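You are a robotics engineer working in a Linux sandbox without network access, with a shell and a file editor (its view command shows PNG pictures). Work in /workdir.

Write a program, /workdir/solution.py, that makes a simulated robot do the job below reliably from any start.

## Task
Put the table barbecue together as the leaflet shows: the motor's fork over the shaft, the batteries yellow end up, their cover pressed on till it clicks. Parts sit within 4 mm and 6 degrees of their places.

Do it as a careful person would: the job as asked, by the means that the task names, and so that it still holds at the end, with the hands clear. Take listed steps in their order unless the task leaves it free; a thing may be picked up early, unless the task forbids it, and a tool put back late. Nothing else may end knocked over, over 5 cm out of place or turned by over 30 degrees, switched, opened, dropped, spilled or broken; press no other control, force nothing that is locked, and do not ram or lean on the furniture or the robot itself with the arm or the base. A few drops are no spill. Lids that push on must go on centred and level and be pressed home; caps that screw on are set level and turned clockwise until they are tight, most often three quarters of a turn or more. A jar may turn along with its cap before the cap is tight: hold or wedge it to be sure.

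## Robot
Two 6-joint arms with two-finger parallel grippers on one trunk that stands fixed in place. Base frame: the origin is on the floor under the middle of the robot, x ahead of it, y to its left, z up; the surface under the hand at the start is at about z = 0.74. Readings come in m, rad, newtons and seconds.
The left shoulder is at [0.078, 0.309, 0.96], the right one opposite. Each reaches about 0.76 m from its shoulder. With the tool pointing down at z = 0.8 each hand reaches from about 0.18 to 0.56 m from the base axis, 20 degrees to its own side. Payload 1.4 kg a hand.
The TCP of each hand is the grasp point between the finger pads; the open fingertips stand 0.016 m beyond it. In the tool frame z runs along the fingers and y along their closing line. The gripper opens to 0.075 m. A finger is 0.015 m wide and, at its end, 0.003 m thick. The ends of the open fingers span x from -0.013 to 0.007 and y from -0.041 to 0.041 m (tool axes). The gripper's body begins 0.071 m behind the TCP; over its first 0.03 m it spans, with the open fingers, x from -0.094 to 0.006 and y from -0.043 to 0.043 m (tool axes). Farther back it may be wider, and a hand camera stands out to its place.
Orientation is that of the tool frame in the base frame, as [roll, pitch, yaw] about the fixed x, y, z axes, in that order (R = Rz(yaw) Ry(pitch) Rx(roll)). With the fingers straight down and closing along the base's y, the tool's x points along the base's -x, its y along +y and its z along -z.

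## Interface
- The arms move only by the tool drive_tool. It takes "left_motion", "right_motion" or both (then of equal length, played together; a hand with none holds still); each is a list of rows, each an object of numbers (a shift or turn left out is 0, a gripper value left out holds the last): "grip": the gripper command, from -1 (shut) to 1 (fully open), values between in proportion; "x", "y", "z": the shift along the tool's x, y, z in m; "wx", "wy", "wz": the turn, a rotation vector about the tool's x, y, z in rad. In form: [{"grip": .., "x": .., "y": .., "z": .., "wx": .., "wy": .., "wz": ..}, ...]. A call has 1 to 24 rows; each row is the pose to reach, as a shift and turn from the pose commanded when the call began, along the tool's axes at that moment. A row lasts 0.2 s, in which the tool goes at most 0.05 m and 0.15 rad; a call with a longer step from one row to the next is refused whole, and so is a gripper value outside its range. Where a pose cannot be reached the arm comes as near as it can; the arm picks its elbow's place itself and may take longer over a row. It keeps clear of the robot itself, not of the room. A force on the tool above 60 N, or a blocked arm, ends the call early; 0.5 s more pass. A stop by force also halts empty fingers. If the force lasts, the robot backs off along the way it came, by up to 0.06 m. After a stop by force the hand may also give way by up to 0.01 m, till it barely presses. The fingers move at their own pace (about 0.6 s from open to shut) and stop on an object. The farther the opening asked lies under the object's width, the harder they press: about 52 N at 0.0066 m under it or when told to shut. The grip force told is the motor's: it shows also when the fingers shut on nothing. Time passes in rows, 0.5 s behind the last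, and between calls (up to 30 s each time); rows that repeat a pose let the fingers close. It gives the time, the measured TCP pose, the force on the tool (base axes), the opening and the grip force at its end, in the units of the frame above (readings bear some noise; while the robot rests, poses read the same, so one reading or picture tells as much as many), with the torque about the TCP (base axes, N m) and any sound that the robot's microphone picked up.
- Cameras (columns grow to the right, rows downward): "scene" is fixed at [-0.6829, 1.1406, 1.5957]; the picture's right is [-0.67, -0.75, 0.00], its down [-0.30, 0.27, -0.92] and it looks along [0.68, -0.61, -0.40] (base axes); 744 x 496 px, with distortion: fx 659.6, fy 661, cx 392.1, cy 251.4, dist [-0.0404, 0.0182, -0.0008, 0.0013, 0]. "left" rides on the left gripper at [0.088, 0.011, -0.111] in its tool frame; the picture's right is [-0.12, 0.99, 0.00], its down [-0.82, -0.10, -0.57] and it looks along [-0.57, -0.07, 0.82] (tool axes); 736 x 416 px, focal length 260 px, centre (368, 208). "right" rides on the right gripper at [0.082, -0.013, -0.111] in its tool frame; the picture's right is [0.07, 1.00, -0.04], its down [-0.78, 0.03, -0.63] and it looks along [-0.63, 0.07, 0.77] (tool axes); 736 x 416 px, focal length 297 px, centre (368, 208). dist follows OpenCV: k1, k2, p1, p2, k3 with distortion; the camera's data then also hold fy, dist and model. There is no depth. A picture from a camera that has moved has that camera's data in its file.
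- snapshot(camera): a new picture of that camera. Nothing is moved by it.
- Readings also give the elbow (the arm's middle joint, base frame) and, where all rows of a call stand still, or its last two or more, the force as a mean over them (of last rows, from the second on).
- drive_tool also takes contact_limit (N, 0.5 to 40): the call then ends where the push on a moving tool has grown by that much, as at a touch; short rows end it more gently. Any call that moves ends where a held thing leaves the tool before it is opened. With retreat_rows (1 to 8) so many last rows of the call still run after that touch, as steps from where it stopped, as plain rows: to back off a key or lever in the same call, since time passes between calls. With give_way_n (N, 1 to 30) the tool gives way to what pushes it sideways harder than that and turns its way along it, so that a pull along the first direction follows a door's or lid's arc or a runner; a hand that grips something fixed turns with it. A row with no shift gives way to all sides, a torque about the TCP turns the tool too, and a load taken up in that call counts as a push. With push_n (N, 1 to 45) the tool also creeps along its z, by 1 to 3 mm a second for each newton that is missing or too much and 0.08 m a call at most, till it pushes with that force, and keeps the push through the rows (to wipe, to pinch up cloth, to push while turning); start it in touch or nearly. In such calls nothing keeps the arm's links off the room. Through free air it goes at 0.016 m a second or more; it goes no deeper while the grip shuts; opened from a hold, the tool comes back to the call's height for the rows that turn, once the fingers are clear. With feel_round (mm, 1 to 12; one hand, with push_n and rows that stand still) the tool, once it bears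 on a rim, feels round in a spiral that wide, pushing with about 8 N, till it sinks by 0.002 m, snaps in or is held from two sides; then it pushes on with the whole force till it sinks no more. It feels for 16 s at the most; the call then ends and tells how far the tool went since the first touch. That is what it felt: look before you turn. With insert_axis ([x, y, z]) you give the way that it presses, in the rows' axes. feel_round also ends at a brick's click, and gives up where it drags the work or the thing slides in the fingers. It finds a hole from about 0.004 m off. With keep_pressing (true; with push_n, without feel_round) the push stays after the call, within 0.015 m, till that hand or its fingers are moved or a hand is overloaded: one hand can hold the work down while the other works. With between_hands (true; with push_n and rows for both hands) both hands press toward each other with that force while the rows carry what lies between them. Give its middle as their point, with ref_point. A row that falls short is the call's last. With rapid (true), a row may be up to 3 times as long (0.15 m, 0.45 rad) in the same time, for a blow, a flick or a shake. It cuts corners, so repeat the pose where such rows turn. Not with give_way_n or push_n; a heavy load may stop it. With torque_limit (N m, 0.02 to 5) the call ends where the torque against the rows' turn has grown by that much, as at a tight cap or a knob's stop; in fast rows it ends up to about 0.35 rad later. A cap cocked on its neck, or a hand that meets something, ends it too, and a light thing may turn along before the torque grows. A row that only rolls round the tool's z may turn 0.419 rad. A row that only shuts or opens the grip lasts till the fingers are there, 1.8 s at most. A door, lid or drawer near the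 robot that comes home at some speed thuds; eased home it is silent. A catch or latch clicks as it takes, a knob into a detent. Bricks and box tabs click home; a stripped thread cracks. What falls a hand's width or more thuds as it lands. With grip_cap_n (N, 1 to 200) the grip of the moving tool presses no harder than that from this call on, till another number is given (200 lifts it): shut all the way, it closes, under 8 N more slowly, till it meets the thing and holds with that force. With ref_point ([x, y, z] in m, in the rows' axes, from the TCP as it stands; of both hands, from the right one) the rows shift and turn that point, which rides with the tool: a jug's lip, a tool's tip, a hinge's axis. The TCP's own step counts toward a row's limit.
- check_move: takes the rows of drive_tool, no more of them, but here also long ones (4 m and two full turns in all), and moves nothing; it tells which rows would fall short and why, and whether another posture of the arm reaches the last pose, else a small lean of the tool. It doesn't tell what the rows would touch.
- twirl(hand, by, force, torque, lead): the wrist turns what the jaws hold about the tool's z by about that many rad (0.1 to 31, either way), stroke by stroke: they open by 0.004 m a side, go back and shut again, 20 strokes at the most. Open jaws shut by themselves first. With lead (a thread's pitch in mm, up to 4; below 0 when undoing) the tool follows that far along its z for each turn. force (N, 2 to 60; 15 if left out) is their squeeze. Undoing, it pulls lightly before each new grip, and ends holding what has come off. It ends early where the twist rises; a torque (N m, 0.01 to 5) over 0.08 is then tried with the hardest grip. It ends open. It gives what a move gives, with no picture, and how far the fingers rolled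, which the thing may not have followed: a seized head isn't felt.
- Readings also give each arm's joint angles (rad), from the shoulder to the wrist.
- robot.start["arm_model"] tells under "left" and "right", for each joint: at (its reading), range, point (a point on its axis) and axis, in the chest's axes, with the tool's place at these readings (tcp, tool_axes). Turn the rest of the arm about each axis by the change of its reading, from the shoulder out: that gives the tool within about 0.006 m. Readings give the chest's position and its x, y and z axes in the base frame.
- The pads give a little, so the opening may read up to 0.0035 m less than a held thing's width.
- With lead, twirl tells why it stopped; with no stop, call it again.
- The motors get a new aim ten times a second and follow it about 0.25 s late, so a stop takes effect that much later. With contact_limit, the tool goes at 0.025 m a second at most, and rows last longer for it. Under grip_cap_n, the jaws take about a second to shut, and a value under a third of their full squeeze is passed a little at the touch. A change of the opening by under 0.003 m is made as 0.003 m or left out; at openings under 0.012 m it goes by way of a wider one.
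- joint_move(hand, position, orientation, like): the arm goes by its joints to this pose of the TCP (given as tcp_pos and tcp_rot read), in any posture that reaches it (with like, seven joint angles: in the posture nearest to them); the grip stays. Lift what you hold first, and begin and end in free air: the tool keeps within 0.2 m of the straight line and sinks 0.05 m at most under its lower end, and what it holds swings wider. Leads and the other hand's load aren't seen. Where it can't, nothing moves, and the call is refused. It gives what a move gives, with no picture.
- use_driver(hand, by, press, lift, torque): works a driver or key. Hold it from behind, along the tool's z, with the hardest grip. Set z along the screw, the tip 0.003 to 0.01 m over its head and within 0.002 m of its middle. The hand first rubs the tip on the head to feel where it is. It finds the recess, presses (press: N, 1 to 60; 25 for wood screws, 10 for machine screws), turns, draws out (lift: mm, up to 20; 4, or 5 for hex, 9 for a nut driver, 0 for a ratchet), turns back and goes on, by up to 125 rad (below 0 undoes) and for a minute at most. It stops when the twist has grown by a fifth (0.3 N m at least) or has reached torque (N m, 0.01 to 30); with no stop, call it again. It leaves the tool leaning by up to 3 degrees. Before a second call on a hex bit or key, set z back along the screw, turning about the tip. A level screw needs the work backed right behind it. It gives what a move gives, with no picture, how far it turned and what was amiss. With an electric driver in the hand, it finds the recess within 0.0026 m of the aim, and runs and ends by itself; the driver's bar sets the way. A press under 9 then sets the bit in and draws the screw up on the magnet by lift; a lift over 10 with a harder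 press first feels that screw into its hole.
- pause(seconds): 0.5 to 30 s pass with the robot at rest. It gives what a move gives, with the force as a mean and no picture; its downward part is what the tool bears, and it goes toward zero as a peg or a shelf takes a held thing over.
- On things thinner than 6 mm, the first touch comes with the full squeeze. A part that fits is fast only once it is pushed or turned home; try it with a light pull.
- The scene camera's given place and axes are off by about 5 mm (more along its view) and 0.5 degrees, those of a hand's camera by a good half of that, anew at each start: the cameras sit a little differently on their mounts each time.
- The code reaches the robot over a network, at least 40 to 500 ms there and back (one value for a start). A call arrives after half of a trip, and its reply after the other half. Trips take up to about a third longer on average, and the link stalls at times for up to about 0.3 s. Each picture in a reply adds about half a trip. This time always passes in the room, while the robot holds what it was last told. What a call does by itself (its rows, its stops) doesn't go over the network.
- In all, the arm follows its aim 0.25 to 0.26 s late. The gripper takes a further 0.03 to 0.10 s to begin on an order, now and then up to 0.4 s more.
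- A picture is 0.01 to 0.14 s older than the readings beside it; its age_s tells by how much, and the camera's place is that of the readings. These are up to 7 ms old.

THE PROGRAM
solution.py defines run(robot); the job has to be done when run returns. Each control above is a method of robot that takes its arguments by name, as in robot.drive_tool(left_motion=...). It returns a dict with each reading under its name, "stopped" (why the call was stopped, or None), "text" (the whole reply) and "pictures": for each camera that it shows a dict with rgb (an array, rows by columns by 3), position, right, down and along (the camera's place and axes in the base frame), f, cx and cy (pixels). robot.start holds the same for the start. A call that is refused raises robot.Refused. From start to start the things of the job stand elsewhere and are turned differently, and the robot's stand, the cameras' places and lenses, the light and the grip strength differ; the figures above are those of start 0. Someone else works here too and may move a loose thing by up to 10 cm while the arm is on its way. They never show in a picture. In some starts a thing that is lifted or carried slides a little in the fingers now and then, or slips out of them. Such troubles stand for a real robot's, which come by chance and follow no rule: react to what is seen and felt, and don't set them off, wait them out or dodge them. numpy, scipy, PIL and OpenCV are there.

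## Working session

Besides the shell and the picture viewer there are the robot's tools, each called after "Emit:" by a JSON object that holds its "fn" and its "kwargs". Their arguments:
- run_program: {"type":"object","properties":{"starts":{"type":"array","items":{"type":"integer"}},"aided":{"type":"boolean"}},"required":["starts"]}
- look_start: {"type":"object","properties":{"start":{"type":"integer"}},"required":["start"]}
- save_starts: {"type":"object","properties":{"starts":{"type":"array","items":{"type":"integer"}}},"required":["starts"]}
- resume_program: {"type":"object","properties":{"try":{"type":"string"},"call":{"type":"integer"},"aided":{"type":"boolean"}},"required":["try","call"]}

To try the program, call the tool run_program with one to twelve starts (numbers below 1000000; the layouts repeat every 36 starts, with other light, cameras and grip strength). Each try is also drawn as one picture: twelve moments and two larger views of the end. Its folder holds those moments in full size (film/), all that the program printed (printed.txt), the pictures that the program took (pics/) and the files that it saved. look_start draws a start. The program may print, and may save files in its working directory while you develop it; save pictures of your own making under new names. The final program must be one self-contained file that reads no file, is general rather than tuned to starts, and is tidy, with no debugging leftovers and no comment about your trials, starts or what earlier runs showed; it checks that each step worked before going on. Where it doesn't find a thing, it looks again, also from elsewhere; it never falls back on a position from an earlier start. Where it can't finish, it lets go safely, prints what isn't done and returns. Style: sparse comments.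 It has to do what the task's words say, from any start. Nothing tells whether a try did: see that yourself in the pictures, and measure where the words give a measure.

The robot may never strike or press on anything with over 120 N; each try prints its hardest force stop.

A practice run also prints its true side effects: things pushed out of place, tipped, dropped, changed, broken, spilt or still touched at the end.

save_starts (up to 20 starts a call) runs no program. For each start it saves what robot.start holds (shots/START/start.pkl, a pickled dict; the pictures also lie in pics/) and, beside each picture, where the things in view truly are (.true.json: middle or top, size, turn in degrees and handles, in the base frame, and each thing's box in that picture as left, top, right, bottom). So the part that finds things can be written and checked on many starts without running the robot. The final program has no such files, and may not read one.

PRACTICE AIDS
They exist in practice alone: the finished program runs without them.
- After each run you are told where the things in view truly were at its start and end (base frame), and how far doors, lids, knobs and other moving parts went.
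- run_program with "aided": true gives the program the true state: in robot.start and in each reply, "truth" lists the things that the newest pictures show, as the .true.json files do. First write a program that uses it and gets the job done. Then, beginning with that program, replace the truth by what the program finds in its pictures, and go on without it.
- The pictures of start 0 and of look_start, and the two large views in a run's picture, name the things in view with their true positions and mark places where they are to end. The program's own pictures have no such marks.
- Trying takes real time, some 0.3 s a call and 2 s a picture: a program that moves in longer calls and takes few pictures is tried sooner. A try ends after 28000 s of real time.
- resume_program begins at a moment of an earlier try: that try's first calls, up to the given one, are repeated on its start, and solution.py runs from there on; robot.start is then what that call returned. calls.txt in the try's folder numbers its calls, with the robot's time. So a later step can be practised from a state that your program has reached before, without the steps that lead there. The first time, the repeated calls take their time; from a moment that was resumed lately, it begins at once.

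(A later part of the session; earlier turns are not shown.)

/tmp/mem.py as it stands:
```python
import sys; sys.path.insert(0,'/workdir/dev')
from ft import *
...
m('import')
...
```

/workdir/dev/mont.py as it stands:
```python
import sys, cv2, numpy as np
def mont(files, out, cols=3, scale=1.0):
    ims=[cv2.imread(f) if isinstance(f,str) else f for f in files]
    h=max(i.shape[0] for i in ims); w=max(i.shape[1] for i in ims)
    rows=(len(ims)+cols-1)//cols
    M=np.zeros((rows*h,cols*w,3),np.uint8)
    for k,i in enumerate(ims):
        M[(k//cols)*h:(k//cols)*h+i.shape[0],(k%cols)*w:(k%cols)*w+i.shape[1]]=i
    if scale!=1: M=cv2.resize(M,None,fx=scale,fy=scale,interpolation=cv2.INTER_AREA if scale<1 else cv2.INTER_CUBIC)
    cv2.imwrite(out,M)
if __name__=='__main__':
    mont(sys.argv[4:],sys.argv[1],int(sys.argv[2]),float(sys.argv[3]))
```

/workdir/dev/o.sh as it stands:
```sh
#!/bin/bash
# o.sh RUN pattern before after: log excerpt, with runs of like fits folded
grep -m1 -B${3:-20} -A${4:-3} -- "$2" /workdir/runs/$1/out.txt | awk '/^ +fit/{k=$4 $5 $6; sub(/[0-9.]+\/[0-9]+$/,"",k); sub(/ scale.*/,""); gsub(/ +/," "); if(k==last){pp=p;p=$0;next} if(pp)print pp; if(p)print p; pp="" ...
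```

```bash
cd /workdir && cat dev/replay.py dev/bt.py dev/tr.py dev/rel.py dev/ft.py dev/r4.py; cat /tmp/mem.py
```

```text
# replay.py RUN: runs solution.py on the logged replies of RUN (writes out.txt etc. to /tmp/replay)
import sys,os,pickle,cv2,glob
os.environ['OMP_NUM_THREADS']=os.environ['OPENBLAS_NUM_THREADS']='1'
L=pickle.load(open(sorted(glob.glob(f'/workdir/runs/*{sys.argv[1]}/log.pkl'))[-1],'rb'))['log']; END=int(sys.argv[2]) if len(sys.argv)>2 else len(L)
def fat(r): return {**r,'pictures':{c:{**p,'rgb':cv2.imdecode(p['rgb'],1)} for c,p in r['pictures'].items()}}
class R:
    class Refused(Exception): pass
    start=fat(L[0][2]); i=0
    def __getattr__(s,n):
        def f(**k):
            s.i+=1
            assert s.i<END and L[s.i][0]==n,(s.i,n)
            if 'refused' in L[s.i][2]: raise s.Refused(L[s.i][2]['refused'])
            return fat(L[s.i][2])
        return f
os.makedirs('/tmp/replay',exist_ok=True); sys.path.insert(0,'/workdir'); import solution; os.chdir('/tmp/replay')
if os.environ.get('PROF'):
    import cProfile,pstats; cProfile.run('solution.run(R())','/tmp/prof'); pstats.Stats('/tmp/prof').sort_stats('cumtime').print_stats(28)
else: solution.run(R())
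# bt.py RUN [a b] [kinds]: last fit minus truth per picture, base frame mm
import sys,pickle,glob; sys.path.insert(0,'/workdir/src'); sys.path.insert(0,'/workdir/dev')
from sf import *
def errs(D):
    R={}
    for k,F in enumerate(D['fits']):
        T=[x for x in D['log'][F['pic']][2].get('truth') or [] if x['name'].split()[-1]==F['kind'].split()[-1] and 'of the' not in F['kind']]
        if not T or (F['pic'],F['kind']) in R: continue
        m=KINDS[F['kind']].shape.middle*F['scale']
        if F['kind']=='trough': m=np.array([.025,.0225,.0825])*F['scale']
        f=apply(F['at'],m); t=min((np.array(x['centre']) for x in T),key=lambda c:norm(c-f))
        R[F['pic'],F['kind']]=(k,F['score'],(f-t)/MM,D['log'][F['pic']][1]['camera'][0],F['scale'])
    return R
if __name__=='__main__':
    D=load(sys.argv[1]); a,b=int(sys.argv[2]),int(sys.argv[3]); K=sys.argv[4:]
    print('; '.join(f"{c}{p} {n.split()[-1][:2]} f{k} .{s*100:.0f} ({e[0]:.0f},{e[1]:.0f},{e[2]:.0f})" for (p,n),(k,s,e,c,sc) in errs(D).items() if a<=p<=b and (not K or n.split()[-1] in K)))
# tr.py RUN names from to: truth entries in the log
import sys; sys.path.insert(0,'/workdir/dev')
import pickle,glob
D=pickle.load(open(sorted(glob.glob(f'/workdir/runs/*{sys.argv[1]}/log.pkl'))[-1],'rb')); a,b=int(sys.argv[3]),int(sys.argv[4])
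for i,(n,k,r) in list(enumerate(D['log']))[a:b]:
    t=r.get('truth') or []
    if isinstance(t,dict): t=t['things']
    o=[f"{x['name'].split()[-1]} {x['centre']} {x['yaw']} t{x.get('tilt')} {x['foot_top_z']} "+str({k:v for k,v in x.items() if k not in('name','centre','yaw','tilt','size','foot_top_z')} or '') for x in t if x['name'].split()[-1] in sys.argv[2].split(',')]
    if o and o!=globals().get('last'): print(i,' | '.join(x for x in o if x not in globals().get('last',[]))); last=o
# rel.py RUN name [a b]: truth of a part in the trough's axes over time (aided runs)
import sys,pickle,glob; sys.path.insert(0,'/workdir/src')
from b_parts import *
np.set_printoptions(precision=1,suppress=True,linewidth=200)
D=pickle.load(open(sorted(glob.glob(f'/workdir/runs/*{sys.argv[1]}/log.pkl'))[-1],'rb')); last=None
a,b=map(int,sys.argv[3:5]) if len(sys.argv)>3 else (0,10**6)
for i,(_,_,r) in list(enumerate(D['log']))[a:b]:
    N={}
    for x in r.get('truth') or []: N.setdefault(x['name'].split()[-1],[]).append(x)
    if 'trough' not in N: continue
    t=N['trough'][0]; s=t['size'][0]/.312
    M=pose(rz(t['yaw']*DEG),(*t['centre'][:2],t['foot_top_z'][0]+.002))@shift(-.025*s,-.0225*s)
    o=' '.join(f"{apply(inv(M),x['centre'])/s/MM} {wrap(x['yaw']-t['yaw'],180):.0f} t{x['tilt']}" for x in N.get(sys.argv[2],[]) if norm(apply(inv(M),x['centre'])[:2])<.2)
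    if o and o!=last: print(i,o); last=o
# ft.py RUN...: runs the finder on the survey pictures of logged runs
import sys,time,glob,pickle,builtins,traceback,os
os.environ['OMP_NUM_THREADS']=os.environ['OPENBLAS_NUM_THREADS']='1'
sys.path.insert(0,'/workdir/dev')
import truth
for f in sorted(glob.glob('/workdir/src/*.py'))+['/workdir/dev/hook.py']:
    exec(compile(''.join(l if '# build: drop' not in l else '\n' for l in open(f)),f,'exec'))
LEAF=pickle.load(open('/workdir/dev/leaf.pkl','rb'))
def fat(r): return {**r,'pictures':{c:{**p,'rgb':cv2.imdecode(p['rgb'],1)} for c,p in r['pictures'].items()}}
def survey_of(run):
    f=sorted(glob.glob(f'/workdir/runs/*{run}/log.pkl'))[-1]; L=pickle.load(open(f,'rb'))['log']; n=int(f.split('start')[-1].split('/')[0])
    class R:
        start=fat(L[0][2])
        def snapshot(s,camera): return s.next
    r=R(); job=Job(r); V=[]; LOG.clear()
    for i,(name,k,rep) in enumerate(L):
        LOG.append(L[i])
        if name=='snapshot':
            r.next=fat(rep); arm={a.side:a for a in job.arms}.get(k['camera']); V.append(job.look(arm))
            if arm is None: break
        elif 'left_tcp_pos' in rep:
            for a in job.arms: a.note(rep)
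    T=truths()
    if not T:
        for t in truth.things(n%36): T.setdefault(t['name'].split()[-1],[]).append(t)
    T['leaflet']=LEAF[n%36]; true=Room(r); from_truth(true,T)
    return job,V,true
def err(kind,at,true):
    return min((norm(apply(at@m,kind.shape.corners)-apply(t.at,kind.shape.corners),axis=1).max()/MM for t in true.all(kind) for m in kind.turns),default=-1)
if __name__=='__main__':
  for run in sys.argv[1:]:
    job,V,true=survey_of(run); t0=time.time()
    ok=job.find_trough(V); o=[f'{run} trough e{err(TROUGH,job.things[0].at,true):.0f}']
    for kind in KIT[1:]:
        ok=job.find_new(V,kind,False)
        R=[(s*100,err(kind,a,true),m*100) for m,s,a in job.results]; lim=90 if kind is LEAFLET else 22
        good=[(k,x) for k,x in enumerate(R) if x[1]<lim]; bad=[x for x in R if x[1]>=lim]
        e=err(kind,job.all(kind)[-1].at,true) if ok else 999
        o.append(f'{kind.name[-5:]} '+(f'ERR{e:.0f} ' if e>lim else '')+(f'#{good[0][0]} {max(x[0] for k,x in good):.0f}/{max(x[2] for k,x in good):.0f}' if good else 'NONE')+(f' v {max(x[0] for x in bad):.0f}/{max(x[2] for x in bad):.0f}' if bad else ''))
    say(' | '.join(x for x in o if x[:5] in ('shaft','grate','motor','aflet','rests') or 'ERR' in x),*[x[8:] for x in OUT if 'twins' in x][-3:],f'{time.time()-t0:.0f}s')
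def run(robot):
    tap=Tap(robot)
    try:
        job=load_state(tap,'020_start27',31); arm=job.arms[0]; t=job.all(COVER)[0]; job.park(job.arms[1]); M=sigmas(1,1,1,1,1,1)
        def pos(): return np.array([x['centre'] for x in LOG[-1][2]['truth'] if 'cover' in x['name']][0])
        for i,(pitch,roll,depth,side) in enumerate([(65,-90,4,0),(75,-90,4,1),(65,-90,8,-1),(65,90,4,1),(65,-60,4,-1),(60,-40,4,1),(55,-90,4,-1),(65,-90,1.5,1),(55,-15,4,-1),(80,-90,4,1)]):
            top=apply(t.body[1],[0,0,.0287]); radial=np.arctan2(*(top-arm.foot)[1::-1])
            axes=rz(radial)@ry(-pitch*DEG)@DOWN@rz(roll*DEG); tips=finger_sections()[0]*MM+[0,WIDEST/2,0]; tips=np.r_[tips,tips*[1,-1,1]]@axes.T
            tool=pose(axes,top+.004*rz(radial)[:,0]-tips[tips[:,2].argmin()]); touch=inv(t.at)@tool
            a,sp=arm.solve(tool); g=job.clearance(arm,a,WIDEST,ignore=[t])
            if sp<.02 or g<.006: say(pitch,roll,'skip',round(sp,2),round(g,3)); continue
            job.travel(arm,shift(z=.012)@tool,WIDEST); t.loosen(PUSHED); job.track(job.look(arm),t); arm.trim()
            arm.move(shift(z=.008)@t.at@touch); arm.trim()
            P=shift(z=-depth*MM)@t.at@touch; arm.move(P,.003); p0=pos(); m0=arm.miss/M; f0=arm.force
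            way=-.014*rz(radial+side*1.3)[:,0]; arm.move(shift(*way)@P,.005); d=pos()-p0
            say(pitch,roll,depth,'moved',round(d@unit(way)/MM),m0[2].round(1),(arm.miss/M)[2].round(1),f0[2],arm.force[2])
            t.local=inv(job.table.at)@shift(*d[:2])@t.at
            arm.move(shift(z=.02)@arm.aim,.008)
    except Exception: say(traceback.format_exc()[-700:])
    finish()
import sys; sys.path.insert(0,'/workdir/dev')
from ft import *
import resource
m('import')
job,V,true=survey_of('020_start4'); m('views')
for k in KIT: job.find_new(V,k); m(k.name)
assign(job); job.plan_drag(list(range(15))); m('drag'); job.plan_shift(5); m('shift'); job.plan_direct(5); m('direct')
job.landings(BATTERY,(0.4,0),.6); m('land')
```

```bash
cd /workdir && grep -n "NOTE" runs/023_start47/out.txt | awk '{$1="";print}' | tr '\n' ';' | cut -c1-2500; echo; python dev/tr.py 023_start47 battery 280 430 | cut -c1-260
```

```text
 grate:r27@30 36; slid1 71; drag:r17/17>-173 76; drag:r3/3>-165 92; drag:l3/3>-168 106; ? 128; [the grate is not where it should be #132] 132; found[1 0 0 0 0 0] 139; grate:r14@10 150; rest:r35@0 189; rest:r36@10 218; shaft:r79@0 247; ? 272; motor:r23@-15 277; battery:r82@30 304; [the battery is not where it should be #306] 306; found[2 1 0 0 0 0] 314; battery:r82@30 314; [the battery is not where it should be #317] 317; found[ 0 0 0 0 0 103] 325; battery:r94@40 325; battery:r93@30 358; [the battery is not where it should be #360] 360; found[133 328 0 0 0 143] 397; battery:r194@47 397; [the battery is not where it should be #410] 410; found[ 49 -46 5 -30 99 -117] 419; pullbattery[ 0. 1.3 -0.6 -1.7 0.3 1.8][-0.09 -0. -0. ] 427; aside 441; battery:r351@135 441; aside 464; battery:l349@105 464; aside 487; battery:l283@62 487; battery:r68@0 508; cover:r16@30 542;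 x 566; x 578; press6! 603; spit:l3@10 614; spit:l3@10 641; [the spit is not where it should be #652] 652; found[14 -1 32 -1 0 1] 660; spit:l26@20 669; ? 697; spit:l3@10 702; spit:l4@20 729; spit:l4@20 755; spit:l5@30 781; guard:r68@0 807;

280 battery [0.571, -0.56, 0.757] -9.0 t0 [0.733, 0.781]  | battery [0.704, -0.233, 0.757] 79.0 t0 [0.733, 0.781] 
332 battery [0.572, -0.56, 0.757] -9.0 t0 [0.733, 0.781] 
334 battery [0.569, -0.559, 0.77] -9.0 t1 [0.746, 0.794] 
335 battery [0.571, -0.56, 0.775] -9.0 t0 [0.75, 0.799] 
336 battery [0.359, -0.221, 0.977] 11.0 t4 [0.951, 1.002] 
337 battery [0.265, -0.212, 0.915] 18.0 t0 [0.891, 0.94] 
339 battery [0.267, -0.21, 0.906] 18.0 t0 [0.882, 0.93] 
341 battery [0.266, -0.209, 0.9] 18.0 t0 [0.876, 0.924] 
342 battery [0.266, -0.21, 0.897] 18.0 t0 [0.873, 0.922] 
343 battery [0.266, -0.21, 0.892] 18.0 t0 [0.867, 0.916] 
344 battery [0.266, -0.21, 0.888] 18.0 t0 [0.864, 0.912] 
345 battery [0.266, -0.21, 0.884] 18.0 t0 [0.859, 0.908] 
346 battery [0.266, -0.21, 0.88] 18.0 t0 [0.855, 0.904] 
347 battery [0.266, -0.21, 0.877] 18.0 t0 [0.853, 0.901] 
348 battery [0.266, -0.21, 0.873] 18.0 t0 [0.848, 0.897] 
349 battery [0.267, -0.209, 0.868] 18.0 t0 [0.844, 0.893] 
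350 battery [0.267, -0.21, 0.865] 18.0 t0 [0.84, 0.889] 
353 battery [0.266, -0.212, 0.864] 18.0 t0 [0.84, 0.889] 
407 battery [0.702, -0.233, 0.773] 79.0 t1 [0.749, 0.798] 
408 battery [0.704, -0.234, 0.777] 79.0 t0 [0.753, 0.801] 
409 battery [0.764, -0.298, 0.746] 43.0 t90 [0.728, 0.763] 
```

```bash
cd /workdir && dev/o.sh 023_start47 "#306\]" 14 0; echo ----; dev/o.sh 023_start47 "#360\]" 30 0; echo; dev/o.sh 023_start47 "#410\]" 30 0
```

```text
 fit 512 pic 303 trough 0.64/3812 d [ 1. 0.7 0.6 0.3 0. -0. ]
 fit 513 pic 303 trough 0.65/3756 d [ 1. 0.7 0.3 0.3 0. -0. ]
 slide [388. 398. 399.]
 fit 519 pic 303 motor 0.88/607 d [ 0.2 0.1 1. -0.1 0.1 0.1]
 end motor [True] [-0.6 -0.5 0.4 0. -0. 0.1]
STATE 303
 cost 1.2 0.0
NOTE battery:r82@30 304
 fit 520 pic 305 battery 0.92/24 d [-0.2 0.2 -0.4 -0. -0. 0. ]
NOTE [the battery is not where it should be #306] 306
----
 slide [ 68. 66. -9. -6. -2. -12. -19. -19. 8.]
 fit 586 pic 352 battery 0.84/115 d [-0. -0.1 -0. 0.1 0. 0. ]
 fit 587 pic 352 battery 0.84/115 d [ 0.1 -0.2 -0.1 0.1 0.1 0. ]
 lowered [-0.3 0.3 0.2 0.2 -0.2 0.2]
 fit 588 pic 357 trough 0.60/3467 d [-1.2 0.4 -0.6 0.3 0.4 0.1]
 fit 589 pic 357 trough 0.58/3448 d [-1.1 0.2 -0.7 0.2 0.4 0.1]
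 fit 590 pic 357 motor 0.65/558 d [-0.3 -0.5 0.1 0.2 -0.1 -0.4]
 fit 591 pic 357 motor 0.66/556 d [-0.3 -0.6 0. 0.2 -0.1 -0.6]
 slide [84. 85. 86.]
 fit 597 pic 357 battery 0.76/164 d [-0.7 -0.7 0.2 0.4 -0.4 -0. ]
 end battery [True] [ 0.2 0.6 0.1 -0.1 0.1 -0. ]
STATE 357
 cost 1.2 0.0
NOTE battery:r93@30 358
 fit 599 pic 359 battery 0.04/284 d [ 0.8 -1.4 0. 0. 0. -0. ]
 fit 600 pic 359 battery 0.06/259 d [23.5 -2.9 0.2 -0. -0.1 -0.2]
NOTE [the battery is not where it should be #360] 360

 fit 606 pic 389 battery 0.71/125 d [ 0.1 -1.1 0.2 0.3 -0.2 -0. ]
 fit 607 pic 387 battery 0.63/82 d [ 0.6 -0.2 0.7 0.3 -0.1 -0. ]
 fit 608 pic 385 battery 0.75/123 d [ 0.1 0.1 -0. 0.1 -0.2 -0. ]
 fit 609 pic 396 battery 0.71/100 d [ 0.1 -0.3 0.2 0.2 0. 0. ]
 twins battery [ 564.13 -556.94]
STATE 396
 cost 2.0 0.0
NOTE battery:r194@47 397
 fit 610 pic 400 battery 0.77/290 d [-0. -0.7 -1.7 0. 0. -0.1]
 fit 611 pic 400 battery 0.77/289 d [ 0.1 -0.7 -1.7 -0. 0. 0. ]
 twins battery [ 64.87 -64.27]
 fit 612 pic 403 battery 0.81/327 d [ 0.7 -0.2 -0.3 -0. 0. 0. ]
 fit 613 pic 403 battery 0.82/326 d [ 1.1 -0.2 -0.5 -0. -0. 0.1]
 twins battery [ 63.26 -63.1 ]
 width 0.024 miss [ 1.9 0.74 0.62 0.2 -0.31 0.06]
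 offset [-1.48 -0.55 -1.8 0.03 -0.09 -0.02]
 slide [159. 155. 144. 139. 49. 38. 39. 31. 53.]
 fit 623 pic 406 battery 0.85/264 d [-0.2 -0.1 0.2 -0.1 -0.3 0. ]
 fit 624 pic 406 battery 0.86/264 d [-0.2 -0.1 0.3 -0.1 -0.4 -0. ]
STATE 408
 !! 409 drive_tool {'stopped in row 6 (right hand)': 'the held thing left the tool; the commanded pose is now the measured one'}
NOTE [the battery is not where it should be #410] 410
```

```bash
cd /workdir && for s in 39 42 44 45 46 47 49; do echo == $s; grep -E "^  find" runs/023_start$s/out.txt | head -12 | sed 's/  */ /g' | cut -c1-150 | grep -v leaflet; done
```

```text
== 39
 find rack of the spits [508.45 322.51 737.23] [0.82 0.64 0.68 0.58 0.66 0.57 0.59 0.46] []
 find grate [364.85 46.55 737.13] [0.76 0.56 0.57 0.44 0.54 0.43 0.53 0.42] []
 find rack of the rests [ 419.88 -286.65 737.69] [0.64 0.47 0.47 0.37 0.46 0.35 0.3 0.21] []
 find motor [ 381.14 -134.29 737.31] [1.06 0.7 1.06 0.69 0.51 0.33 0.51 0.34] []
 find cog guard [ 420.58 -441.58 736.92] [1. 0.7 0.98 0.7 0.79 0.56 0.68 0.51] []
 find cradle of the shaft [ 486.33 -381.79 737.08] [0.68 0.58 0.67 0.57 0.53 0.44 0.46 0.37] []
 find battery cover [ 597.53 -278.08 737.09] [1.03 0.7 0.56 0.43 0.54 0.39 0.53 0.38] []
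 find battery [ 506.34 -506.71 737.17] [1.13 0.69 1.11 0.68 0.43 0.34 0.42 0.29] []
 find battery [ 730.1 -410.08 737.08] [1.11 0.69 0.73 0.59 0.43 0.28 0.39 0.29] []
== 42
 find rack of the spits [523.74 383.45 733.31] [0.77 0.6 0.68 0.56 0.6 0.47 0.58 0.45] []
 find grate [362.42 16.15 732.54] [0.78 0.56 0.58 0.44 0.5 0.38 0.47 0.36] []
 find rack of the rests [ 429.59 -257.74 733.49] [0.68 0.47 0.51 0.38 0.51 0.37 0.47 0.37] []
 find motor [ 638.67 -267.79 733.29] [1.06 0.67 1.04 0.65 0.64 0.43 0.54 0.35] []
 find cog guard [ 478.14 -458.15 733.17] [1.14 0.78 0.9 0.65 0.9 0.75 0.8 0.58] []
 find cradle of the shaft [ 466.7 -364.06 732.8 ] [0.75 0.55 0.74 0.55 0.56 0.45 0.56 0.44] []
 find battery cover [ 736.11 -304.43 732.77] [1.04 0.64 0.48 0.36 0.47 0.35 0.44 0.28] []
 find battery [ 595.32 -517.18 733.12] [1.05 0.63 1.02 0.63 0.75 0.59 0.52 0.4 ] []
 find battery [ 481.96 -524.87 733. ] [1.02 0.63 0.7 0.57 0.48 0.37 0.34 0.21] []
== 44
 find rack of the spits [401.76 294.04 746.21] [0.76 0.59 0.71 0.6 0.7 0.58 0.59 0.44] []
 find grate [361.34 -8.13 747.24] [0.64 0.47 0.6 0.46 0.45 0.35 0.43 0.32] []
 find rack of the rests [ 377.95 -292.4 747.88] [0.62 0.44 0.61 0.43 0.48 0.35 0.47 0.35] []
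 find motor [ 377. -198.07 748.76] [0.99 0.7 0.87 0.62 0.67 0.54 0.51 0.35] []
 find cog guard [ 493.12 -546.08 748.59] [1.1 0.76 1.06 0.75 0.93 0.69 0.87 0.65] []
 find cradle of the shaft [ 445.82 -374.65 749.5 ] [0.68 0.51 0.67 0.51 0.51 0.39 0.46 0.35] []
 find battery cover [ 534.63 -462.9 749.77] [0.99 0.63 0.52 0.34 0.48 0.32 0.46 0.32] []
 find battery [ 704.26 -274.65 749.94] [0.91 0.54 0.83 0.53 0.64 0.5 0.5 0.31] []
 find battery [ 680.05 -219.24 749.96] [0.83 0.52 0.72 0.61 0.31 0.23 0.3 0.22] []
== 45
 find rack of the spits [413.75 278.18 747.41] [0.74 0.56 0.66 0.56 0.59 0.46 0.57 0.43] []
 find grate [298.5 -62.32 748.27] [0.65 0.46 0.41 0.3 0.35 0.24 0.35 0.25] []
 find rack of the rests [ 354.04 -316.11 748.67] [0.58 0.44 0.53 0.43 0.47 0.37 0.42 0.33] []
 find motor [ 264.71 -222.89 748.48] [0.88 0.63 0.86 0.62 0.58 0.45 0.44 0.32] []
 find cog guard [ 402.84 -477.73 748.74] [1.02 0.73 1.01 0.73 0.81 0.61 0.74 0.54] []
 find cradle of the shaft [ 397.27 -413.4 749.03] [0.54 0.42 0.49 0.39 0.36 0.24 0.36 0.24] []
 find battery cover [ 626.35 -378.03 748.98] [0.99 0.62 0.62 0.47 0.48 0.34 0.47 0.34] []
 find battery [ 369.06 -570.44 749.03] [0.9 0.62 0.87 0.59 0.55 0.46 0.36 0.27] []
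 find battery [ 435.89 -534.66 749.1 ] [0.89 0.59 0.55 0.47 0.35 0.27 0.31 0.21] []
== 46
 find rack of the spits [405.26 436.33 738.98] [0.79 0.6 0.67 0.56 0.66 0.55 0.63 0.49] []
 find grate [282.5 82.56 739.88] [0.75 0.57 0.64 0.52 0.55 0.42 0.41 0.31] []
 find rack of the rests [ 409.06 -227.9 741.1 ] [0.61 0.42 0.59 0.41 0.48 0.34 0.47 0.34] []
 find motor [ 255.58 -109.88 741.11] [1.15 0.78 1.11 0.76 0.47 0.32 0.47 0.33] []
 find cog guard [ 411.39 -387.39 741.16] [1. 0.71 0.99 0.71 0.79 0.61 0.78 0.61] []
 find cradle of the shaft [ 358.96 -319.01 741.39] [0.63 0.52 0.45 0.34 0.34 0.24 0.31 0.21] []
 find battery cover [ 584.58 -286.7 741.5 ] [0.98 0.65 0.67 0.53 0.61 0.46 0.59 0.43] []
 find battery [ 509.83 -451.26 741.63] [1.08 0.68 0.98 0.63 0.47 0.34 0.4 0.25] []
 find battery [ 197.96 -242.18 741.66] [0.98 0.63 0.71 0.58 0.48 0.35 0.36 0.24] []
== 47
 find rack of the spits [510.4 234.26 734.98] [0.87 0.61 0.67 0.49 0.66 0.48 0.65 0.47] []
 find grate [355.82 -64.23 735.45] [0.72 0.53 0.55 0.43 0.54 0.41 0.52 0.4 ] []
 find rack of the rests [ 406.7 -323.88 736.33] [0.55 0.4 0.44 0.36 0.43 0.33 0.42 0.31] []
 find motor [ 365.29 -237.39 736.79] [0.98 0.72 0.95 0.69 0.54 0.38 0.52 0.4 ] []
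 find cog guard [ 371.49 -574.91 736.86] [1.11 0.77 1.09 0.77 0.96 0.72 0.83 0.61] []
 find cradle of the shaft [ 373.75 -430.37 737.15] [0.7 0.55 0.7 0.55 0.48 0.39 0.45 0.36] []
 find battery cover [ 607.5 -378.96 737.27] [1.01 0.64 0.56 0.42 0.55 0.41 0.53 0.38] []
 find battery [ 566.16 -560.42 737.73] [1.1 0.69 0.73 0.51 0.36 0.26 0.35 0.26] []
 find battery [ 564.78 -558.87 737.77] [0.77 0.61 0.71 0.5 0.33 0.24 0.3 0.21] []
== 49
 find rack of the spits [399.38 312.35 744.41] [0.78 0.59 0.72 0.59 0.71 0.58 0.57 0.44] []
 find grate [336.69 -18.34 743.57] [0.71 0.52 0.53 0.42 0.31 0.21 0.31 0.21] []
 find rack of the rests [ 399.9 -289.89 744.44] [0.6 0.44 0.48 0.37 0.46 0.35 0.46 0.36] []
 find motor [ 371.79 -194.71 744.22] [0.95 0.68 0.94 0.69 0.51 0.36 0.47 0.34] []
 find cog guard [ 483.59 -544.33 743.91] [1.13 0.78 1.11 0.78 0.75 0.56 0.74 0.55] []
 find cradle of the shaft [ 385.98 -414.67 744.35] [0.65 0.51 0.5 0.39 0.44 0.36 0.44 0.34] []
 find battery cover [ 749.83 -281.97 744.34] [1.03 0.65 0.86 0.57 0.51 0.33 0.49 0.34] []
 find battery [ 498.45 -149.12 744.5 ] [1.2 0.7 1.16 0.69 0.39 0.26 0.3 0.2 ] []
 find battery [ 596.95 -272.21 744.63] [1.16 0.69 0.68 0.51 0.38 0.25 0.37 0.27] []
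```

```bash
cd /workdir && dev/o.sh 023_start47 "#652\]" 12 14; python dev/tr.py 023_start47 spit 640 700 | cut -c1-200 | head -12; dev/o.sh 023_start47 "? 697" 14 22
```

```text
 slide [152. 160. 157. 135. 124. 114. 21. 5. 14.]
 fit 1169 pic 648 spit 0.62/406 d [ 0.1 0.4 -0.1 0. 0.3 0.1]
 fit 1170 pic 648 spit 0.63/406 d [ 0.2 0.4 -0.3 0.1 0.4 0.1]
STATE 650
 !! 651 drive_tool {'stopped in row 7 (left hand)': 'the held thing left the tool; the commanded pose is now the measured one'}
NOTE [the spit is not where it should be #652] 652
STATE 651
 find spit [479.3 172.2 768.99] [0.76 0.57 0.74 0.6 0.63 0.44 0.57 0.44] [np.float64(0.27), np.float64(0.08), np.float64(0.44)]
NOTE found[14 -1 32 -1 0 1] 660
 fit 1171 pic 657 spit 0.64/530 d [ 2.3 -1.4 -8.6 0.3 1.9 -1.2]
 fit 1172 pic 655 spit 0.62/527 d [-2.3 1.5 3.1 -0.3 0.8 -0.3]
 fit 1173 pic 659 spit 0.64/521 d [-0.7 -1.5 0.8 0.5 0.2 0.2]
 fit 1174 pic 663 spit 0.55/635 d [-1. -2.5 -0.5 -0.3 -0.8 0. ]
STATE 663
 fit 1175 pic 666 trough 0.64/3861 d [ 0. 0.1 0.1 0.1 -0.2 0.1]
 fit 1176 pic 666 trough 0.63/3919 d [ 0. 0.2 0.1 0.1 -0.2 0.1]
 fit 1177 pic 668 trough 0.61/5101 d [ 0.7 -0.3 -0.4 0. -0. -0.1]
 fit 1178 pic 668 trough 0.58/5163 d [ 0.7 -0.3 -0.4 0. -0. -0.1]
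640 spit [0.493, 0.359, 0.757] -98.0 t9 [0.741, 0.772]  | spit [0.486, 0.313, 0.757] -98.0 t9 [0.741, 0.772]  | spit [0.48, 0.266, 0.757] -98.0 t9 [0.741, 0.772]  | spit [0.473, 0.221, 0.757] -98.0 t9
647 spit [0.467, 0.176, 0.757] -98.0 t9 [0.741, 0.772] 
649 spit [0.467, 0.176, 0.776] -98.0 t9 [0.759, 0.792] 
650 spit [0.466, 0.176, 0.779] -98.0 t9 [0.763, 0.795] 
651 spit [0.48, 0.267, 0.757] -98.0 t9 [0.741, 0.772]  | spit [0.478, 0.173, 0.763] -95.0 t42 [0.735, 0.79] 
677 spit [0.493, 0.36, 0.757] -98.0 t9 [0.741, 0.772]  | spit [0.486, 0.314, 0.757] -98.0 t9 [0.741, 0.772]  | spit [0.473, 0.222, 0.757] -98.0 t9 [0.741, 0.772]  | spit [0.479, 0.174, 0.763] -94.0 t4
679 spit [0.477, 0.175, 0.785] -94.0 t42 [0.756, 0.813] 
680 spit [0.329, -0.04, 0.908] -165.0 t43 [0.888, 0.927] 
682 spit [0.33, -0.041, 0.894] -166.0 t43 [0.875, 0.913] 
684 spit [0.33, -0.042, 0.888] -166.0 t43 [0.869, 0.907] 
685 spit [0.33, -0.042, 0.884] -166.0 t43 [0.865, 0.903] 
686 spit [0.33, -0.042, 0.881] -166.0 t43 [0.861, 0.9] 
 slide [168. 171. 166. 100. 97. 65. 65. 85. 93.]
 fit 1274 pic 691 spit 0.68/392 d [ 0.2 -0.6 -0.4 -0.2 -0.1 -0.1]
 fit 1275 pic 691 spit 0.71/389 d [ 0.4 -1.2 -1. -0.6 -0.2 -0.1]
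 lowered [ 0.4 0.6 1.3 0.2 -0.4 -0.1]
 fit 1276 pic 696 trough 0.62/4440 d [ 1. 1.3 0.5 0. -0. 0.2]
 fit 1277 pic 696 trough 0.60/4389 d [ 1. 1.4 0.5 0. -0. 0.2]
 slide [222. 227. 246.]
 fit 1283 pic 696 spit 0.77/471 d [ 0.1 -0.6 -1. -0.3 -0.1 0. ]
 end spit [True] [ 5.5 1.3 -6.6 0. -2. -0.1]
NOTE ? 697
 fit 1284 pic 699 trough 0.66/2157 d [ 0.6 -0. -0.2 0.1 0. -0. ]
 fit 1285 pic 699 trough 0.66/2159 d [ 0.6 0. -0.2 0.1 -0. -0. ]
 fit 1286 pic 701 trough 0.62/4626 d [ 1.4 -1. -0.4 -0.1 -0.1 -0.1]
 fit 1287 pic 701 trough 0.64/4577 d [ 1.4 -1.1 -0.4 -0.1 -0.1 -0.1]
 fit 1288 pic 699 spit 0.63/556 d [ 0.3 0.8 -2.4 0.2 0.1 0.2]
 fit 1289 pic 699 spit 0.67/549 d [ 0.1 4.3 -6.9 1.1 0.4 0.3]
 fit 1290 pic 701 spit 0.52/943 d [ 1.1 -0.4 -0.9 -0.8 -0.1 -0.3]
 fit 1291 pic 701 spit 0.52/944 d [ 1. -0.4 -0.9 -1.5 2.6 -0.4]
 fit 1292 pic 699 spit 0.61/558 d [ 0.4 -0.2 -0.9 -0.1 -0. 0.1]
 fit 1293 pic 701 spit 0.51/943 d [ 1. -0.5 -0.9 -0.7 -0.2 -0.2]
 fit 1294 pic 699 spit 0.63/555 d [ 0. 0.2 -0.4 0. 0. 0. ]
 fit 1295 pic 701 spit 0.52/925 d [ 1.8 -0.9 -0.3 -0.3 -0.1 -0. ]
 fit 1296 pic 699 spit 0.67/547 d [ 0. 0.2 -0.2 0. 0. -0. ]
 fit 1297 pic 701 spit 0.52/866 d [ 3.9 -2.3 -0.1 -0.3 -0.1 0.3]
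 fit 1298 pic 699 spit 0.62/554 d [-0.7 0.3 -0. 0.4 0.1 0.4]
 fit 1299 pic 701 spit 0.52/943 d [ 0. 0. -0. -0. 0. 0.]
 fit 1300 pic 699 spit 0.61/548 d [-0.7 0.4 -0. 0.4 0.1 0.4]
 slide [452. 460. 467. 454. 449.]
 fit 1302 pic 699 spit 0.61/559 d [ 0.4 -0.3 -0.7 -0.1 -0. 0.1]
 fit 1303 pic 701 spit 0.51/925 d [ 0.7 -0.6 -0.5 -0.4 -0.1 -0.2]
 end spit [True, True] [ 1.8 1.1 -0.2 -0. -0.4 -0. ]
```

```bash
cd /workdir && for s in 39 42 44 45 46 47 49; do echo == $s; grep -E "^  slide|^  end|NOTE \?|NOTE \[|NOTE found" runs/023_start$s/out.txt | awk '/slide/{s=$0;next} /^  end/{gsub(/ +/," ",s); gsub(/ +/," "); n=split(s,a,/[][ ]+/); m=0; for(i=4;i<n;i++) if(a[i]+0>m) m=a[i]+0; if (m>a[3]*1.05+12 || $0 ~ /False/ || n>6) print s, $0; next} {print}' | cut -c1-140; done
```

```text
== 39
NOTE [the trough is not where it should be #36] 36
NOTE found[88 52  0  0  0  4] 44
 slide [744. 746. 858. 855. 849.]  end grate [True, True] [-4.3 -0.9 -1.1 0.6 0.1 -0. ]
NOTE ? 176
 slide [1061. 1061. 1066. 1061. 1068.]  end grate [True, True] [-2.8 -0.3 0. 0.2 -0. 0. ]
 slide [317. 419. 501.]  end spit rest [True] [ 3.9 -1. 13.2 -3.5 -5.7 0.2]
NOTE ? 253
 slide [1126. 1129. 1129. 1123. 1123.]  end spit rest [True, True] [ 0.1 -0.3 -0.5 -0. 0. -0.1]
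 slide [355. 427. 429.]  end spit rest [True] [-0.6 -2.9 -0.2 -4.4 0.2 -0.1]
 slide [750. 741. 730. 745. 747.]  end grate [True, True] [-0.2 -0.5 -0. 0.3 0.1 -0.2]
 slide [576. 609. 607. 635. 625.]  end spit rest [True, True] [-0.7 0.9 -0.6 1.3 0.3 -0. ]
 slide [1214. 1215. 1215. 1212. 1212.]  end spit rest [True, True] [-0.5 -0.4 -0.5 0.4 0.1 -0.1]
 slide [138. 138. 138. 144. 145.]  end battery cover [None, True] [ 0.2 -0.1 -0.3 0.2 0. 0. ]
 slide [116. 154. 167.]  end spit [True] [ 8. 1.1 -3. 0. -1.2 -0.2]
NOTE ? 617
 slide [483. 488. 488. 493. 481.]  end spit [True, True] [ 2. 1. -0.3 -0. -0.1 -0.3]
== 42
 slide [ 903. 1074. 1088. 1089. 1076.]  end grate [True, True] [-1.4 1.4 0. 0.2 0.4 0.9]
 slide [249. 294. 298.]  end spit rest [True] [ 3.1 -7.6 -2.5 -5.9 -5.2 0.2]
NOTE ? 183
 slide [1057. 1051. 1051. 1051. 1051.]  end spit rest [True, True] [ 0.6 -0.4 -0.2 0.1 -0. -0.1]
 slide [308. 376. 334.]  end spit rest [True] [-1.2 -5. -0.1 -7. 0.4 -0.2]
NOTE ? 219
 slide [836. 835. 836. 836. 836.]  end spit rest [True, True] [-0.9 -0.3 -0.1 0.1 0.1 -0.1]
 slide [-7. 1. 70.]  end worm shaft [True] [ 0.6 -16.6 -7.2 0. 2. -0.7]
NOTE ? 257
 slide [-125. -5. -40. -113. -196.]  end worm shaft [True, False] [ 1.9 -4.8 12.1 -0. 0.1 -0.1]
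NOTE [the worm shaft is not where it should be #262] 262
NOTE found[ 113 -163 -123    8    2  -46] 269
 slide [1003. 977. 972. 1013. 1006.]  end grate [True, True] [-0.2 -0.2 0.1 0.2 0.2 0.1]
 slide [512. 536. 534. 549. 545.]  end spit rest [True, True] [ 0.1 -0.1 -0.2 0.4 0.1 -0. ]
 slide [1134. 1133. 1133. 1132. 1132.]  end spit rest [True, True] [-0.5 -0.3 -0.3 0. 0.1 -0.2]
NOTE [no hand can bring the worm shaft to its seat #278] 278
NOTE [no hand can bring the worm shaft to its seat #278] 278
NOTE [no hand can bring the worm shaft to its seat #278] 278
NOTE [no hand can bring the worm shaft to its seat #278] 278
NOTE [no hand can bring the worm shaft to its seat #278] 278
NOTE [no hand can bring the worm shaft to its seat #278] 278
NOTE [no hand can bring the worm shaft to its seat #278] 278
NOTE [no hand can bring the worm shaft to its seat #278] 278
NOTE [no hand can bring the worm shaft to its seat #278] 278
NOTE [no hand can bring the worm shaft to its seat #278] 278
NOTE [no hand can bring the worm shaft to its seat #278] 278
NOTE [no hand can bring the worm shaft to its seat #278] 278
NOTE [no hand can bring the worm shaft to its seat #278] 278
== 44
 slide [227. 239. 244. 222. 227.]  end grate [True, False] [-2.3 1.1 0. -0.2 0. 0.4]
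 slide [218. 318. 423.]  end spit rest [True] [ 4.8 -0.7 13.7 -3.7 -6.3 0.2]
NOTE ? 192
 slide [835. 836. 830. 840. 839.]  end spit rest [True, True] [ 0.1 -0.2 -0.4 0.1 0. -0.2]
 slide [259. 309. 304.]  end spit rest [True] [-0.5 -3.1 0.1 -4.9 0.5 -0.1]
 slide [104. 110. 179.]  end worm shaft [True] [ -2.6 -1.8 -14.5 0. 7.5 -1.4]
NOTE ? 252
 slide [277. 307. 264. 308. 304.]  end worm shaft [True, True] [-2.9 -1.2 -2.5 -0. -0.5 0.7]
NOTE [the worm shaft is not where it should be #257] 257
NOTE found[-2  0  1  0 -1 -1] 263
 slide [144. 131. 127. 144. 144.]  end grate [True, False] [ 0.1 -0.9 0.2 -0.2 0.1 -0. ]
 slide [658. 638. 636. 657. 650.]  end spit rest [True, True] [ 0.1 -0.3 -0.2 -0.1 0.1 -0. ]
 slide [467. 354. 362. 476. 475.]  end spit rest [True, True] [-0.3 -0.4 -0.2 -0.4 0. -0.1]
 slide [151. 139. 196. 151. 146.]  end worm shaft [True, None] [ -0.4 -6. -15.6 -0. 9.5 -3.4]
NOTE ? 271
 slide [273. 207. 244. 288. 284.]  end worm shaft [True, True] [-2.1 -0.1 -0.2 0. 0.1 -0. ]
 slide [572. 568. 568. 569. 565.]  end grate [True, True] [-0. 0.2 0.1 0.2 0.1 -0.2]
 slide [630. 669. 672. 673. 672.]  end spit rest [True, True] [-0. -0.1 -0.2 0.8 0. -0. ]
 slide [784. 778. 777. 783. 783.]  end spit rest [True, True] [-0.3 -0.3 -0.2 -0. 0.1 -0.2]
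 slide [364. 367. 367. 366. 366.]  end battery cover [True, None] [ 0.1 -0.3 -0.3 0.1 -0. -0.2]
== 45
 slide [296. 455. 395. 506. 505.]  end grate [True, False] [-2.1 -3.6 0.2 -0.1 0.4 -0.5]
NOTE ? 96
 slide [805. 812. 812. 825. 825.]  end grate [True, True] [-1.4 -3. 0. 0.1 0.2 -0.4]
 slide [ 80. 94. 175.]  end worm shaft [True] [ -3. -2. -16. -0. 8.3 -1.2]
NOTE ? 233
 slide [102. 124. 199. 119. 124.]  end worm shaft [True, None] [ -6.4 -3.8 -23.5 0. 9.5 -1.6]
NOTE [the worm shaft is not where it should be #238] 238
NOTE found[ 0  0  0  0  0 -1] 245
 slide [417. 418. 419. 435. 437.]  end grate [True, False] [-1.3 -0.8 0. -0. 0.2 0.1]
 slide [610. 584. 561. 587. 572.]  end spit rest [True, True] [-0. 0.2 -0.2 -0.3 0.1 -0. ]
 slide [520. 526. 524. 515. 513.]  end spit rest [True, True] [ 0.2 -0.6 -0.1 -0.2 0. 0. ]
NOTE [the trough was not gripped well #265] 265
NOTE [the trough was not gripped well #276] 276
NOTE [the trough was not gripped well #287] 287
NOTE [the trough was not gripped well #298] 298
NOTE [the trough was not gripped well #308] 308
NOTE [the trough was not gripped well #319] 319
 slide [368. 381. 390. 281. 46.]  end grate [True, False] [-1.8 -1.3 0.1 -0.1 0.1 -0. ]
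 slide [463. 475. 463. 518. 520.]  end spit rest [True, True] [-0.8 -0.2 -0.9 0.2 0.1 0.1]
 slide [411. 473. 474. 417. 394.]  end spit rest [True, True] [-0.6 -0.9 -0.4 -1.8 0.3 -0.4]
NOTE [the worm shaft has moved #381] 381
NOTE [the worm shaft has moved #383] 383
NOTE [the worm shaft is not where it should be #385] 385
NOTE found[-25 -42  30  12  17   2] 393
 slide [429. 434. 419. 442. 434.]  end grate [True, False] [-0.1 -0.7 0.3 -0.1 0.2 -0.1]
 slide [473. 525. 534. 541. 541.]  end spit rest [True, True] [-0.9 -0.4 -0.9 0. 0.2 0.1]
 slide [437. 493. 276. 477. 455.]  end spit rest [True, True] [ 0.4 -0.8 0.7 -2. 0.2 -0.3]
 slide [138. 142. 141. 140. 148.]  end worm shaft [True, True] [-0.8 -1.1 -0.1 -0. 0.1 0.2]
 slide [ 85. 96. 103.]  end battery [True] [-0.9 -1.9 4.2 -1.8 -0.3 -0. ]
NOTE ? 486
 slide [183. 215. 225. 205. 212.]  end battery [True, True] [ 0.8 -0.2 2.9 -0.7 -0.3 -0. ]
 slide [501. 521. 474. 491. 498.]  end grate [True, False] [ 0.1 -0.1 0.2 -0.2 0.1 -0.1]
 slide [503. 538. 538. 555. 551.]  end spit rest [True, True] [-0.8 -0.2 -0.9 0.2 0.1 0.1]
 slide [436. 485. 490. 442. 214.]  end spit rest [True, True] [-0.6 -1.3 0. -2.4 0.3 -0.4]
 slide [256. 256. 256. 256. 282.]  end battery cover [None, True] [-0.1 0.3 -1.7 -0.1 -0.4 -0.1]
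== 46
 slide [1373. 1365. 1378. 1308. 1309.]  end grate [True, True] [-0.7 1.3 0.1 0.1 0. 0.1]
 slide [116. 124. 191.]  end worm shaft [True] [ 0.7 -7.9 19.9 -0. -3.6 1. ]
NOTE ? 183
 slide [434. 426. 437. 427. 431.]  end worm shaft [True, True] [ 0.1 -0.9 -0. -0. -0. -0. ]
 slide [47. 61. 77.]  end battery [True] [ 0.5 1.4 10.3 1.6 -0.9 -0. ]
NOTE ? 276
 slide [188. 209. 215. 207. 213.]  end battery [True, True] [ 0.9 1. 2.6 -0.4 0.8 0. ]
 slide [1364. 1477. 1452. 1350. 1350.]  end grate [True, True] [-0.8 1.4 0.4 0. 0.1 0.1]
 slide [756. 769. 770. 798. 796.]  end spit rest [True, True] [ 0.6 -0.4 -0.3 -0. 0.1 -0.1]
 slide [927. 929. 929. 923. 919.]  end spit rest [True, True] [ 0.5 0.2 -0.1 -0.1 0. -0.2]
 slide [339. 349. 349. 345. 346.]  end battery cover [True, True] [ 0.3 0.5 -0.3 0.3 0.1 0.1]
== 47
 slide [606. 760. 751. 754. 753.]  end grate [True, True] [-4.3 3.4 -1.3 -0.2 0.2 0.1]
NOTE ? 128
 slide [1493. 1481. 1481. 1473. 1506.]  end grate [True, True] [-3.4 3.7 0. -0.1 0.1 0. ]
NOTE [the grate is not where it should be #132] 132
NOTE found[1 0 0 0 0 0] 139
 slide [103. 107. 154.]  end worm shaft [True] [ -2.5 -2.1 -21.3 -0. 1.2 -0.3]
NOTE ? 272
 slide [240. 201. 146. 238. 243.]  end worm shaft [True, True] [-2.2 -0.2 -0.3 0. 0.1 0.1]
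NOTE [the battery is not where it should be #306] 306
NOTE found[2 1 0 0 0 0] 314
NOTE [the battery is not where it should be #317] 317
NOTE found[  0   0   0   0   0 103] 325
NOTE [the battery is not where it should be #360] 360
NOTE found[133 328   0   0   0 143] 397
NOTE [the battery is not where it should be #410] 410
NOTE found[  49  -46    5  -30   99 -117] 419
 slide [522. 630. 574. 516. 628.]  end grate [True, True] [-0.1 -1.8 -0.2 -0.2 0.3 -0.1]
 slide [985. 979. 979. 982. 979.]  end spit rest [True, True] [-0.4 -0.1 -0.2 0. 0. 0.1]
 slide [595. 607. 604. 597. 593.]  end spit rest [True, True] [-0.4 -0.3 -0.1 -0.3 -0.1 -0.1]
 slide [205. 208. 209. 210. 209.]  end battery [True, True] [ 0.4 0.4 0.1 0.2 0. -0. ]
 slide [728. 730. 727. 730. 733.]  end grate [True, True] [-0.3 -1.4 -0.1 -0. 0.1 -0.1]
 slide [981. 978. 978. 989. 987.]  end spit rest [True, True] [-0.3 -0.1 -0.2 0.1 -0. 0.1]
 slide [600. 622. 623. 605. 606.]  end spit rest [True, True] [-0.3 -0.3 -0.1 -0.3 -0. -0.1]
 slide [377. 381. 383. 375. 377.]  end battery cover [True, True] [ 0. -0.2 -0.5 0.2 -0. -0.1]
NOTE [the spit is not where it should be #652] 652
NOTE found[14 -1 32 -1  0  1] 660
 slide [387. 394. 396. 401. 401.]  end battery cover [True, True] [-0.1 -0.2 -0.4 0.1 -0. -0.1]
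 slide [402. 369. 363. 399. 387.]  end spit [True, True] [ 1.9 -0.6 0. -0. -0. 0.1]
 slide [222. 227. 246.]  end spit [True] [ 5.5 1.3 -6.6 0. -2. -0.1]
NOTE ? 697
 slide [452. 460. 467. 454. 449.]  end spit [True, True] [ 1.8 1.1 -0.2 -0. -0.4 -0. ]
== 49
 slide [606. 602. 612. 601. 602.]  end grate [True, True] [ 2.6 3.2 -0. 0.1 0.1 0.2]
NOTE ? 126
 slide [816. 840. 833. 845. 796.]  end grate [True, True] [3. 3.4 0.1 0. 0. 0.2]
NOTE [the grate is not where it should be #130] 130
NOTE found[354 301 -53  -1  -8 178] 165
NOTE [no hand can bring the grate to its seat #175] 175
NOTE [no hand can bring the grate to its seat #175] 175
NOTE [no hand can bring the grate to its seat #175] 175
NOTE [no hand can bring the grate to its seat #175] 175
NOTE [no hand can bring the grate to its seat #175] 175
NOTE [no hand can bring the grate to its seat #175] 175
NOTE [no hand can bring the grate to its seat #175] 175
NOTE [no hand can bring the grate to its seat #175] 175
NOTE [no hand can bring the grate to its seat #175] 175
NOTE [no hand can bring the grate to its seat #175] 175
NOTE [no hand can bring the grate to its seat #175] 175
NOTE [no hand can bring the grate to its seat #175] 175
NOTE [no hand can bring the grate to its seat #175] 175
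```

```bash
cd /workdir && cat dev/sf.py && grep -n "worm shaft" runs/023_start44/out.txt | sed 's/  */ /g' | cut -c1-90 | awk -F'pic ' '{split($2,a," "); if(a[1]!=l) print; l=a[1]}' | head -20
```

```text
# sf.py run cols zoom items...: f12 = fit overlay (cropped), p30 = whole picture, p30:x:y:w:h = crop (upright coords)
import sys,glob,pickle; sys.path.insert(0,'/workdir/src'); sys.path.insert(0,'/workdir/dev')
from d_arm import *
import b_parts
from mont import mont
KINDS={k.name:k for k in vars(b_parts).values() if isinstance(k,Kind)}
def load(run): return pickle.load(open(sorted(glob.glob(f'/workdir/runs/*{run}/log.pkl'))[-1],'rb'))
def picture(D,i,c=None):
    P=D['log'][i][2]['pictures']; c=c or list(P)[0]; p=dict(P[c]); p['rgb']=cv2.imdecode(p['rgb'],1); return c,p
def view_of(D,F):
    c,p=picture(D,F['pic']); v=View(p,F['camera']); v.clear=np.unpackbits(D['masks'][F['pic']]).reshape(v.clear.shape); v.name=c
    S=pose(np.eye(3)*F['scale'])
    return v,[(KINDS[n].shape,a@S) for n,a in F['others'] if n in KINDS]
import os
CROP=tuple(map(int,os.environ.get("C","620,400").split(",")))
def overlay(D,k,z,crop=CROP):
    F=D['fits'][k] if isinstance(k,int) else k; v,O=view_of(D,F); sh=KINDS[F['kind']].shape
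    idx,pts,ln=visible_edges(v,sh,F['at'],F['scale'],O,3000); px=v.project(apply(F['at'],pts if len(idx) else sh.corners))[0]
    if z==0: z=float(np.clip(min(np.array(crop)/(np.ptp(px,axis=0)+30)),0.84,5))
    im=cv2.resize(v.rgb[...,::-1],None,fx=z,fy=z,interpolation=cv2.INTER_CUBIC)
    if len(idx) and not os.environ.get("RAW"):
        w=match(v,F['at'][None],pts,sh.tangent[idx],ln,0.8)[2][0]
        for p,ww in zip(px,w): cv2.circle(im,tuple((((p+0.5)*z-0.5)*16).astype(int)),12 if z>1.2 else 4,(0,255,0) if ww>0.3 else (255,0,255),-1,cv2.LINE_AA,4)
    c=(px.min(0)+px.max(0))/2*z; w,h=crop
    x=int(np.clip(c[0]-w/2,0,max(0,im.shape[1]-w))); y=int(np.clip(c[1]-h/2,0,max(0,im.shape[0]-h))); im=im[y:y+h,x:x+w]
    im=np.ascontiguousarray(im[::-1,::-1] if v.name!='scene' else im)
    cv2.putText(im,f"f{k if isinstance(k,int) else ''} p{F['pic']} {F['score']:.2f}",(5,18),0,0.55,(255,255,0),2); return im
if __name__=='__main__':
    D=load(sys.argv[1]); z=float(sys.argv[3]); ims=[]
    for a in sys.argv[4:]:
        if a[0]=='@': D=load(a[1:]); continue
        if a[0]=='f': ims.append(overlay(D,int(a[1:]),z)); continue
        i,*r=map(int,a[1:].split(':')); c,p=picture(D,i); im=p['rgb'][...,::-1]
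        if c!='scene': im=im[::-1,::-1]
        if r: im=im[r[1]:r[1]+r[3],r[0]:r[0]+r[2]]
        zz=z or min(620/im.shape[1],400/im.shape[0])
        im=cv2.resize(np.ascontiguousarray(im),None,fx=zz,fy=zz,interpolation=cv2.INTER_CUBIC); cv2.putText(im,a,(5,18),0,0.55,(255,255,0),2); ims.append(im)
    mont(ims,'/workdir/view/a.png',int(sys.argv[2]))
588: fit 420 pic 228 worm shaft 0.58/488 d [-1.3 -0.6 -0.1 0. 0.1 -0.2] scale 0.9774
592: fit 424 pic 231 worm shaft 0.57/532 d [-0.7 0.2 0.2 0. 0. -0. ] scale 0.9774
596: fit 426 pic 234 worm shaft 0.57/392 d [-0. -0.5 2.5 0. 0.6 0.1] scale 0.9773
600: fit 429 pic 237 worm shaft 0.46/399 d [-0.1 0.3 -1.4 0.5 -1.3 -0.2] scale 0.9774
604: fit 432 pic 239 worm shaft 0.42/404 d [-0.1 0.6 -3. 0.8 -2.3 -0.3] scale 0.9774
613: fit 435 pic 246 worm shaft 0.47/405 d [ 0.3 1.4 -6.8 2.3 -6.4 -1. ] scale 0.9774
617: fit 438 pic 251 worm shaft 0.47/484 d [ 0.8 0.2 -4.3 0.7 -1.9 -0.6] scale 0.9775
624: end worm shaft [True] [ -2.6 -1.8 -14.5 0. 7.5 -1.4]
630: fit 448 pic 254 worm shaft 0.62/558 d [-0.6 1.5 -3.5 0.5 -1.5 -0.7] scale 0.9775
632: fit 450 pic 256 worm shaft 0.57/377 d [ 2.1 -0.5 -0.5 0.1 -0.4 0. ] scale 0.9775
634: fit 452 pic 254 worm shaft 0.55/572 d [ 0.2 0. -1. 0.1 -0.2 0.1] scale 0.9775
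635: fit 453 pic 256 worm shaft 0.53/365 d [ 1.3 1.9 -0.7 -0. 0.2 1. ] scale 0.9775
636: fit 454 pic 254 worm shaft 0.63/559 d [-0.2 0.3 -0.6 0. -0.1 -0.1] scale 0.9775
637: fit 455 pic 256 worm shaft 0.52/354 d [ 2.3 -0.5 0.7 -0.3 0.6 2.2] scale 0.9775
638: fit 456 pic 254 worm shaft 0.70/539 d [-0.1 0.2 -0.3 0. -0. -0. ] scale 0.9775
639: fit 457 pic 256 worm shaft 0.41/123 d [-0. 0.4 -0.1 -0. 0. 0.2] scale 0.9775
640: fit 458 pic 254 worm shaft 0.58/568 d [-1.3 0.7 -0.4 0.1 -0.1 -0.1] scale 0.9775
641: fit 459 pic 256 worm shaft 0.57/376 d [ 0.1 -0.1 -0.2 0. -0. 0. ] scale 0.9775
642: fit 460 pic 254 worm shaft 0.60/549 d [ 1. 2.8 0.3 0.1 -0.1 -0.4] scale 0.9775
643: fit 461 pic 256 worm shaft 0.55/366 d [-0. 0. -0.1 -0. 0. -0. ] scale 0.9775
```

```bash
cd /workdir && python dev/sf.py 023_start44 2 0 f424 f438 f448 f450
```

```text
(no output)
```

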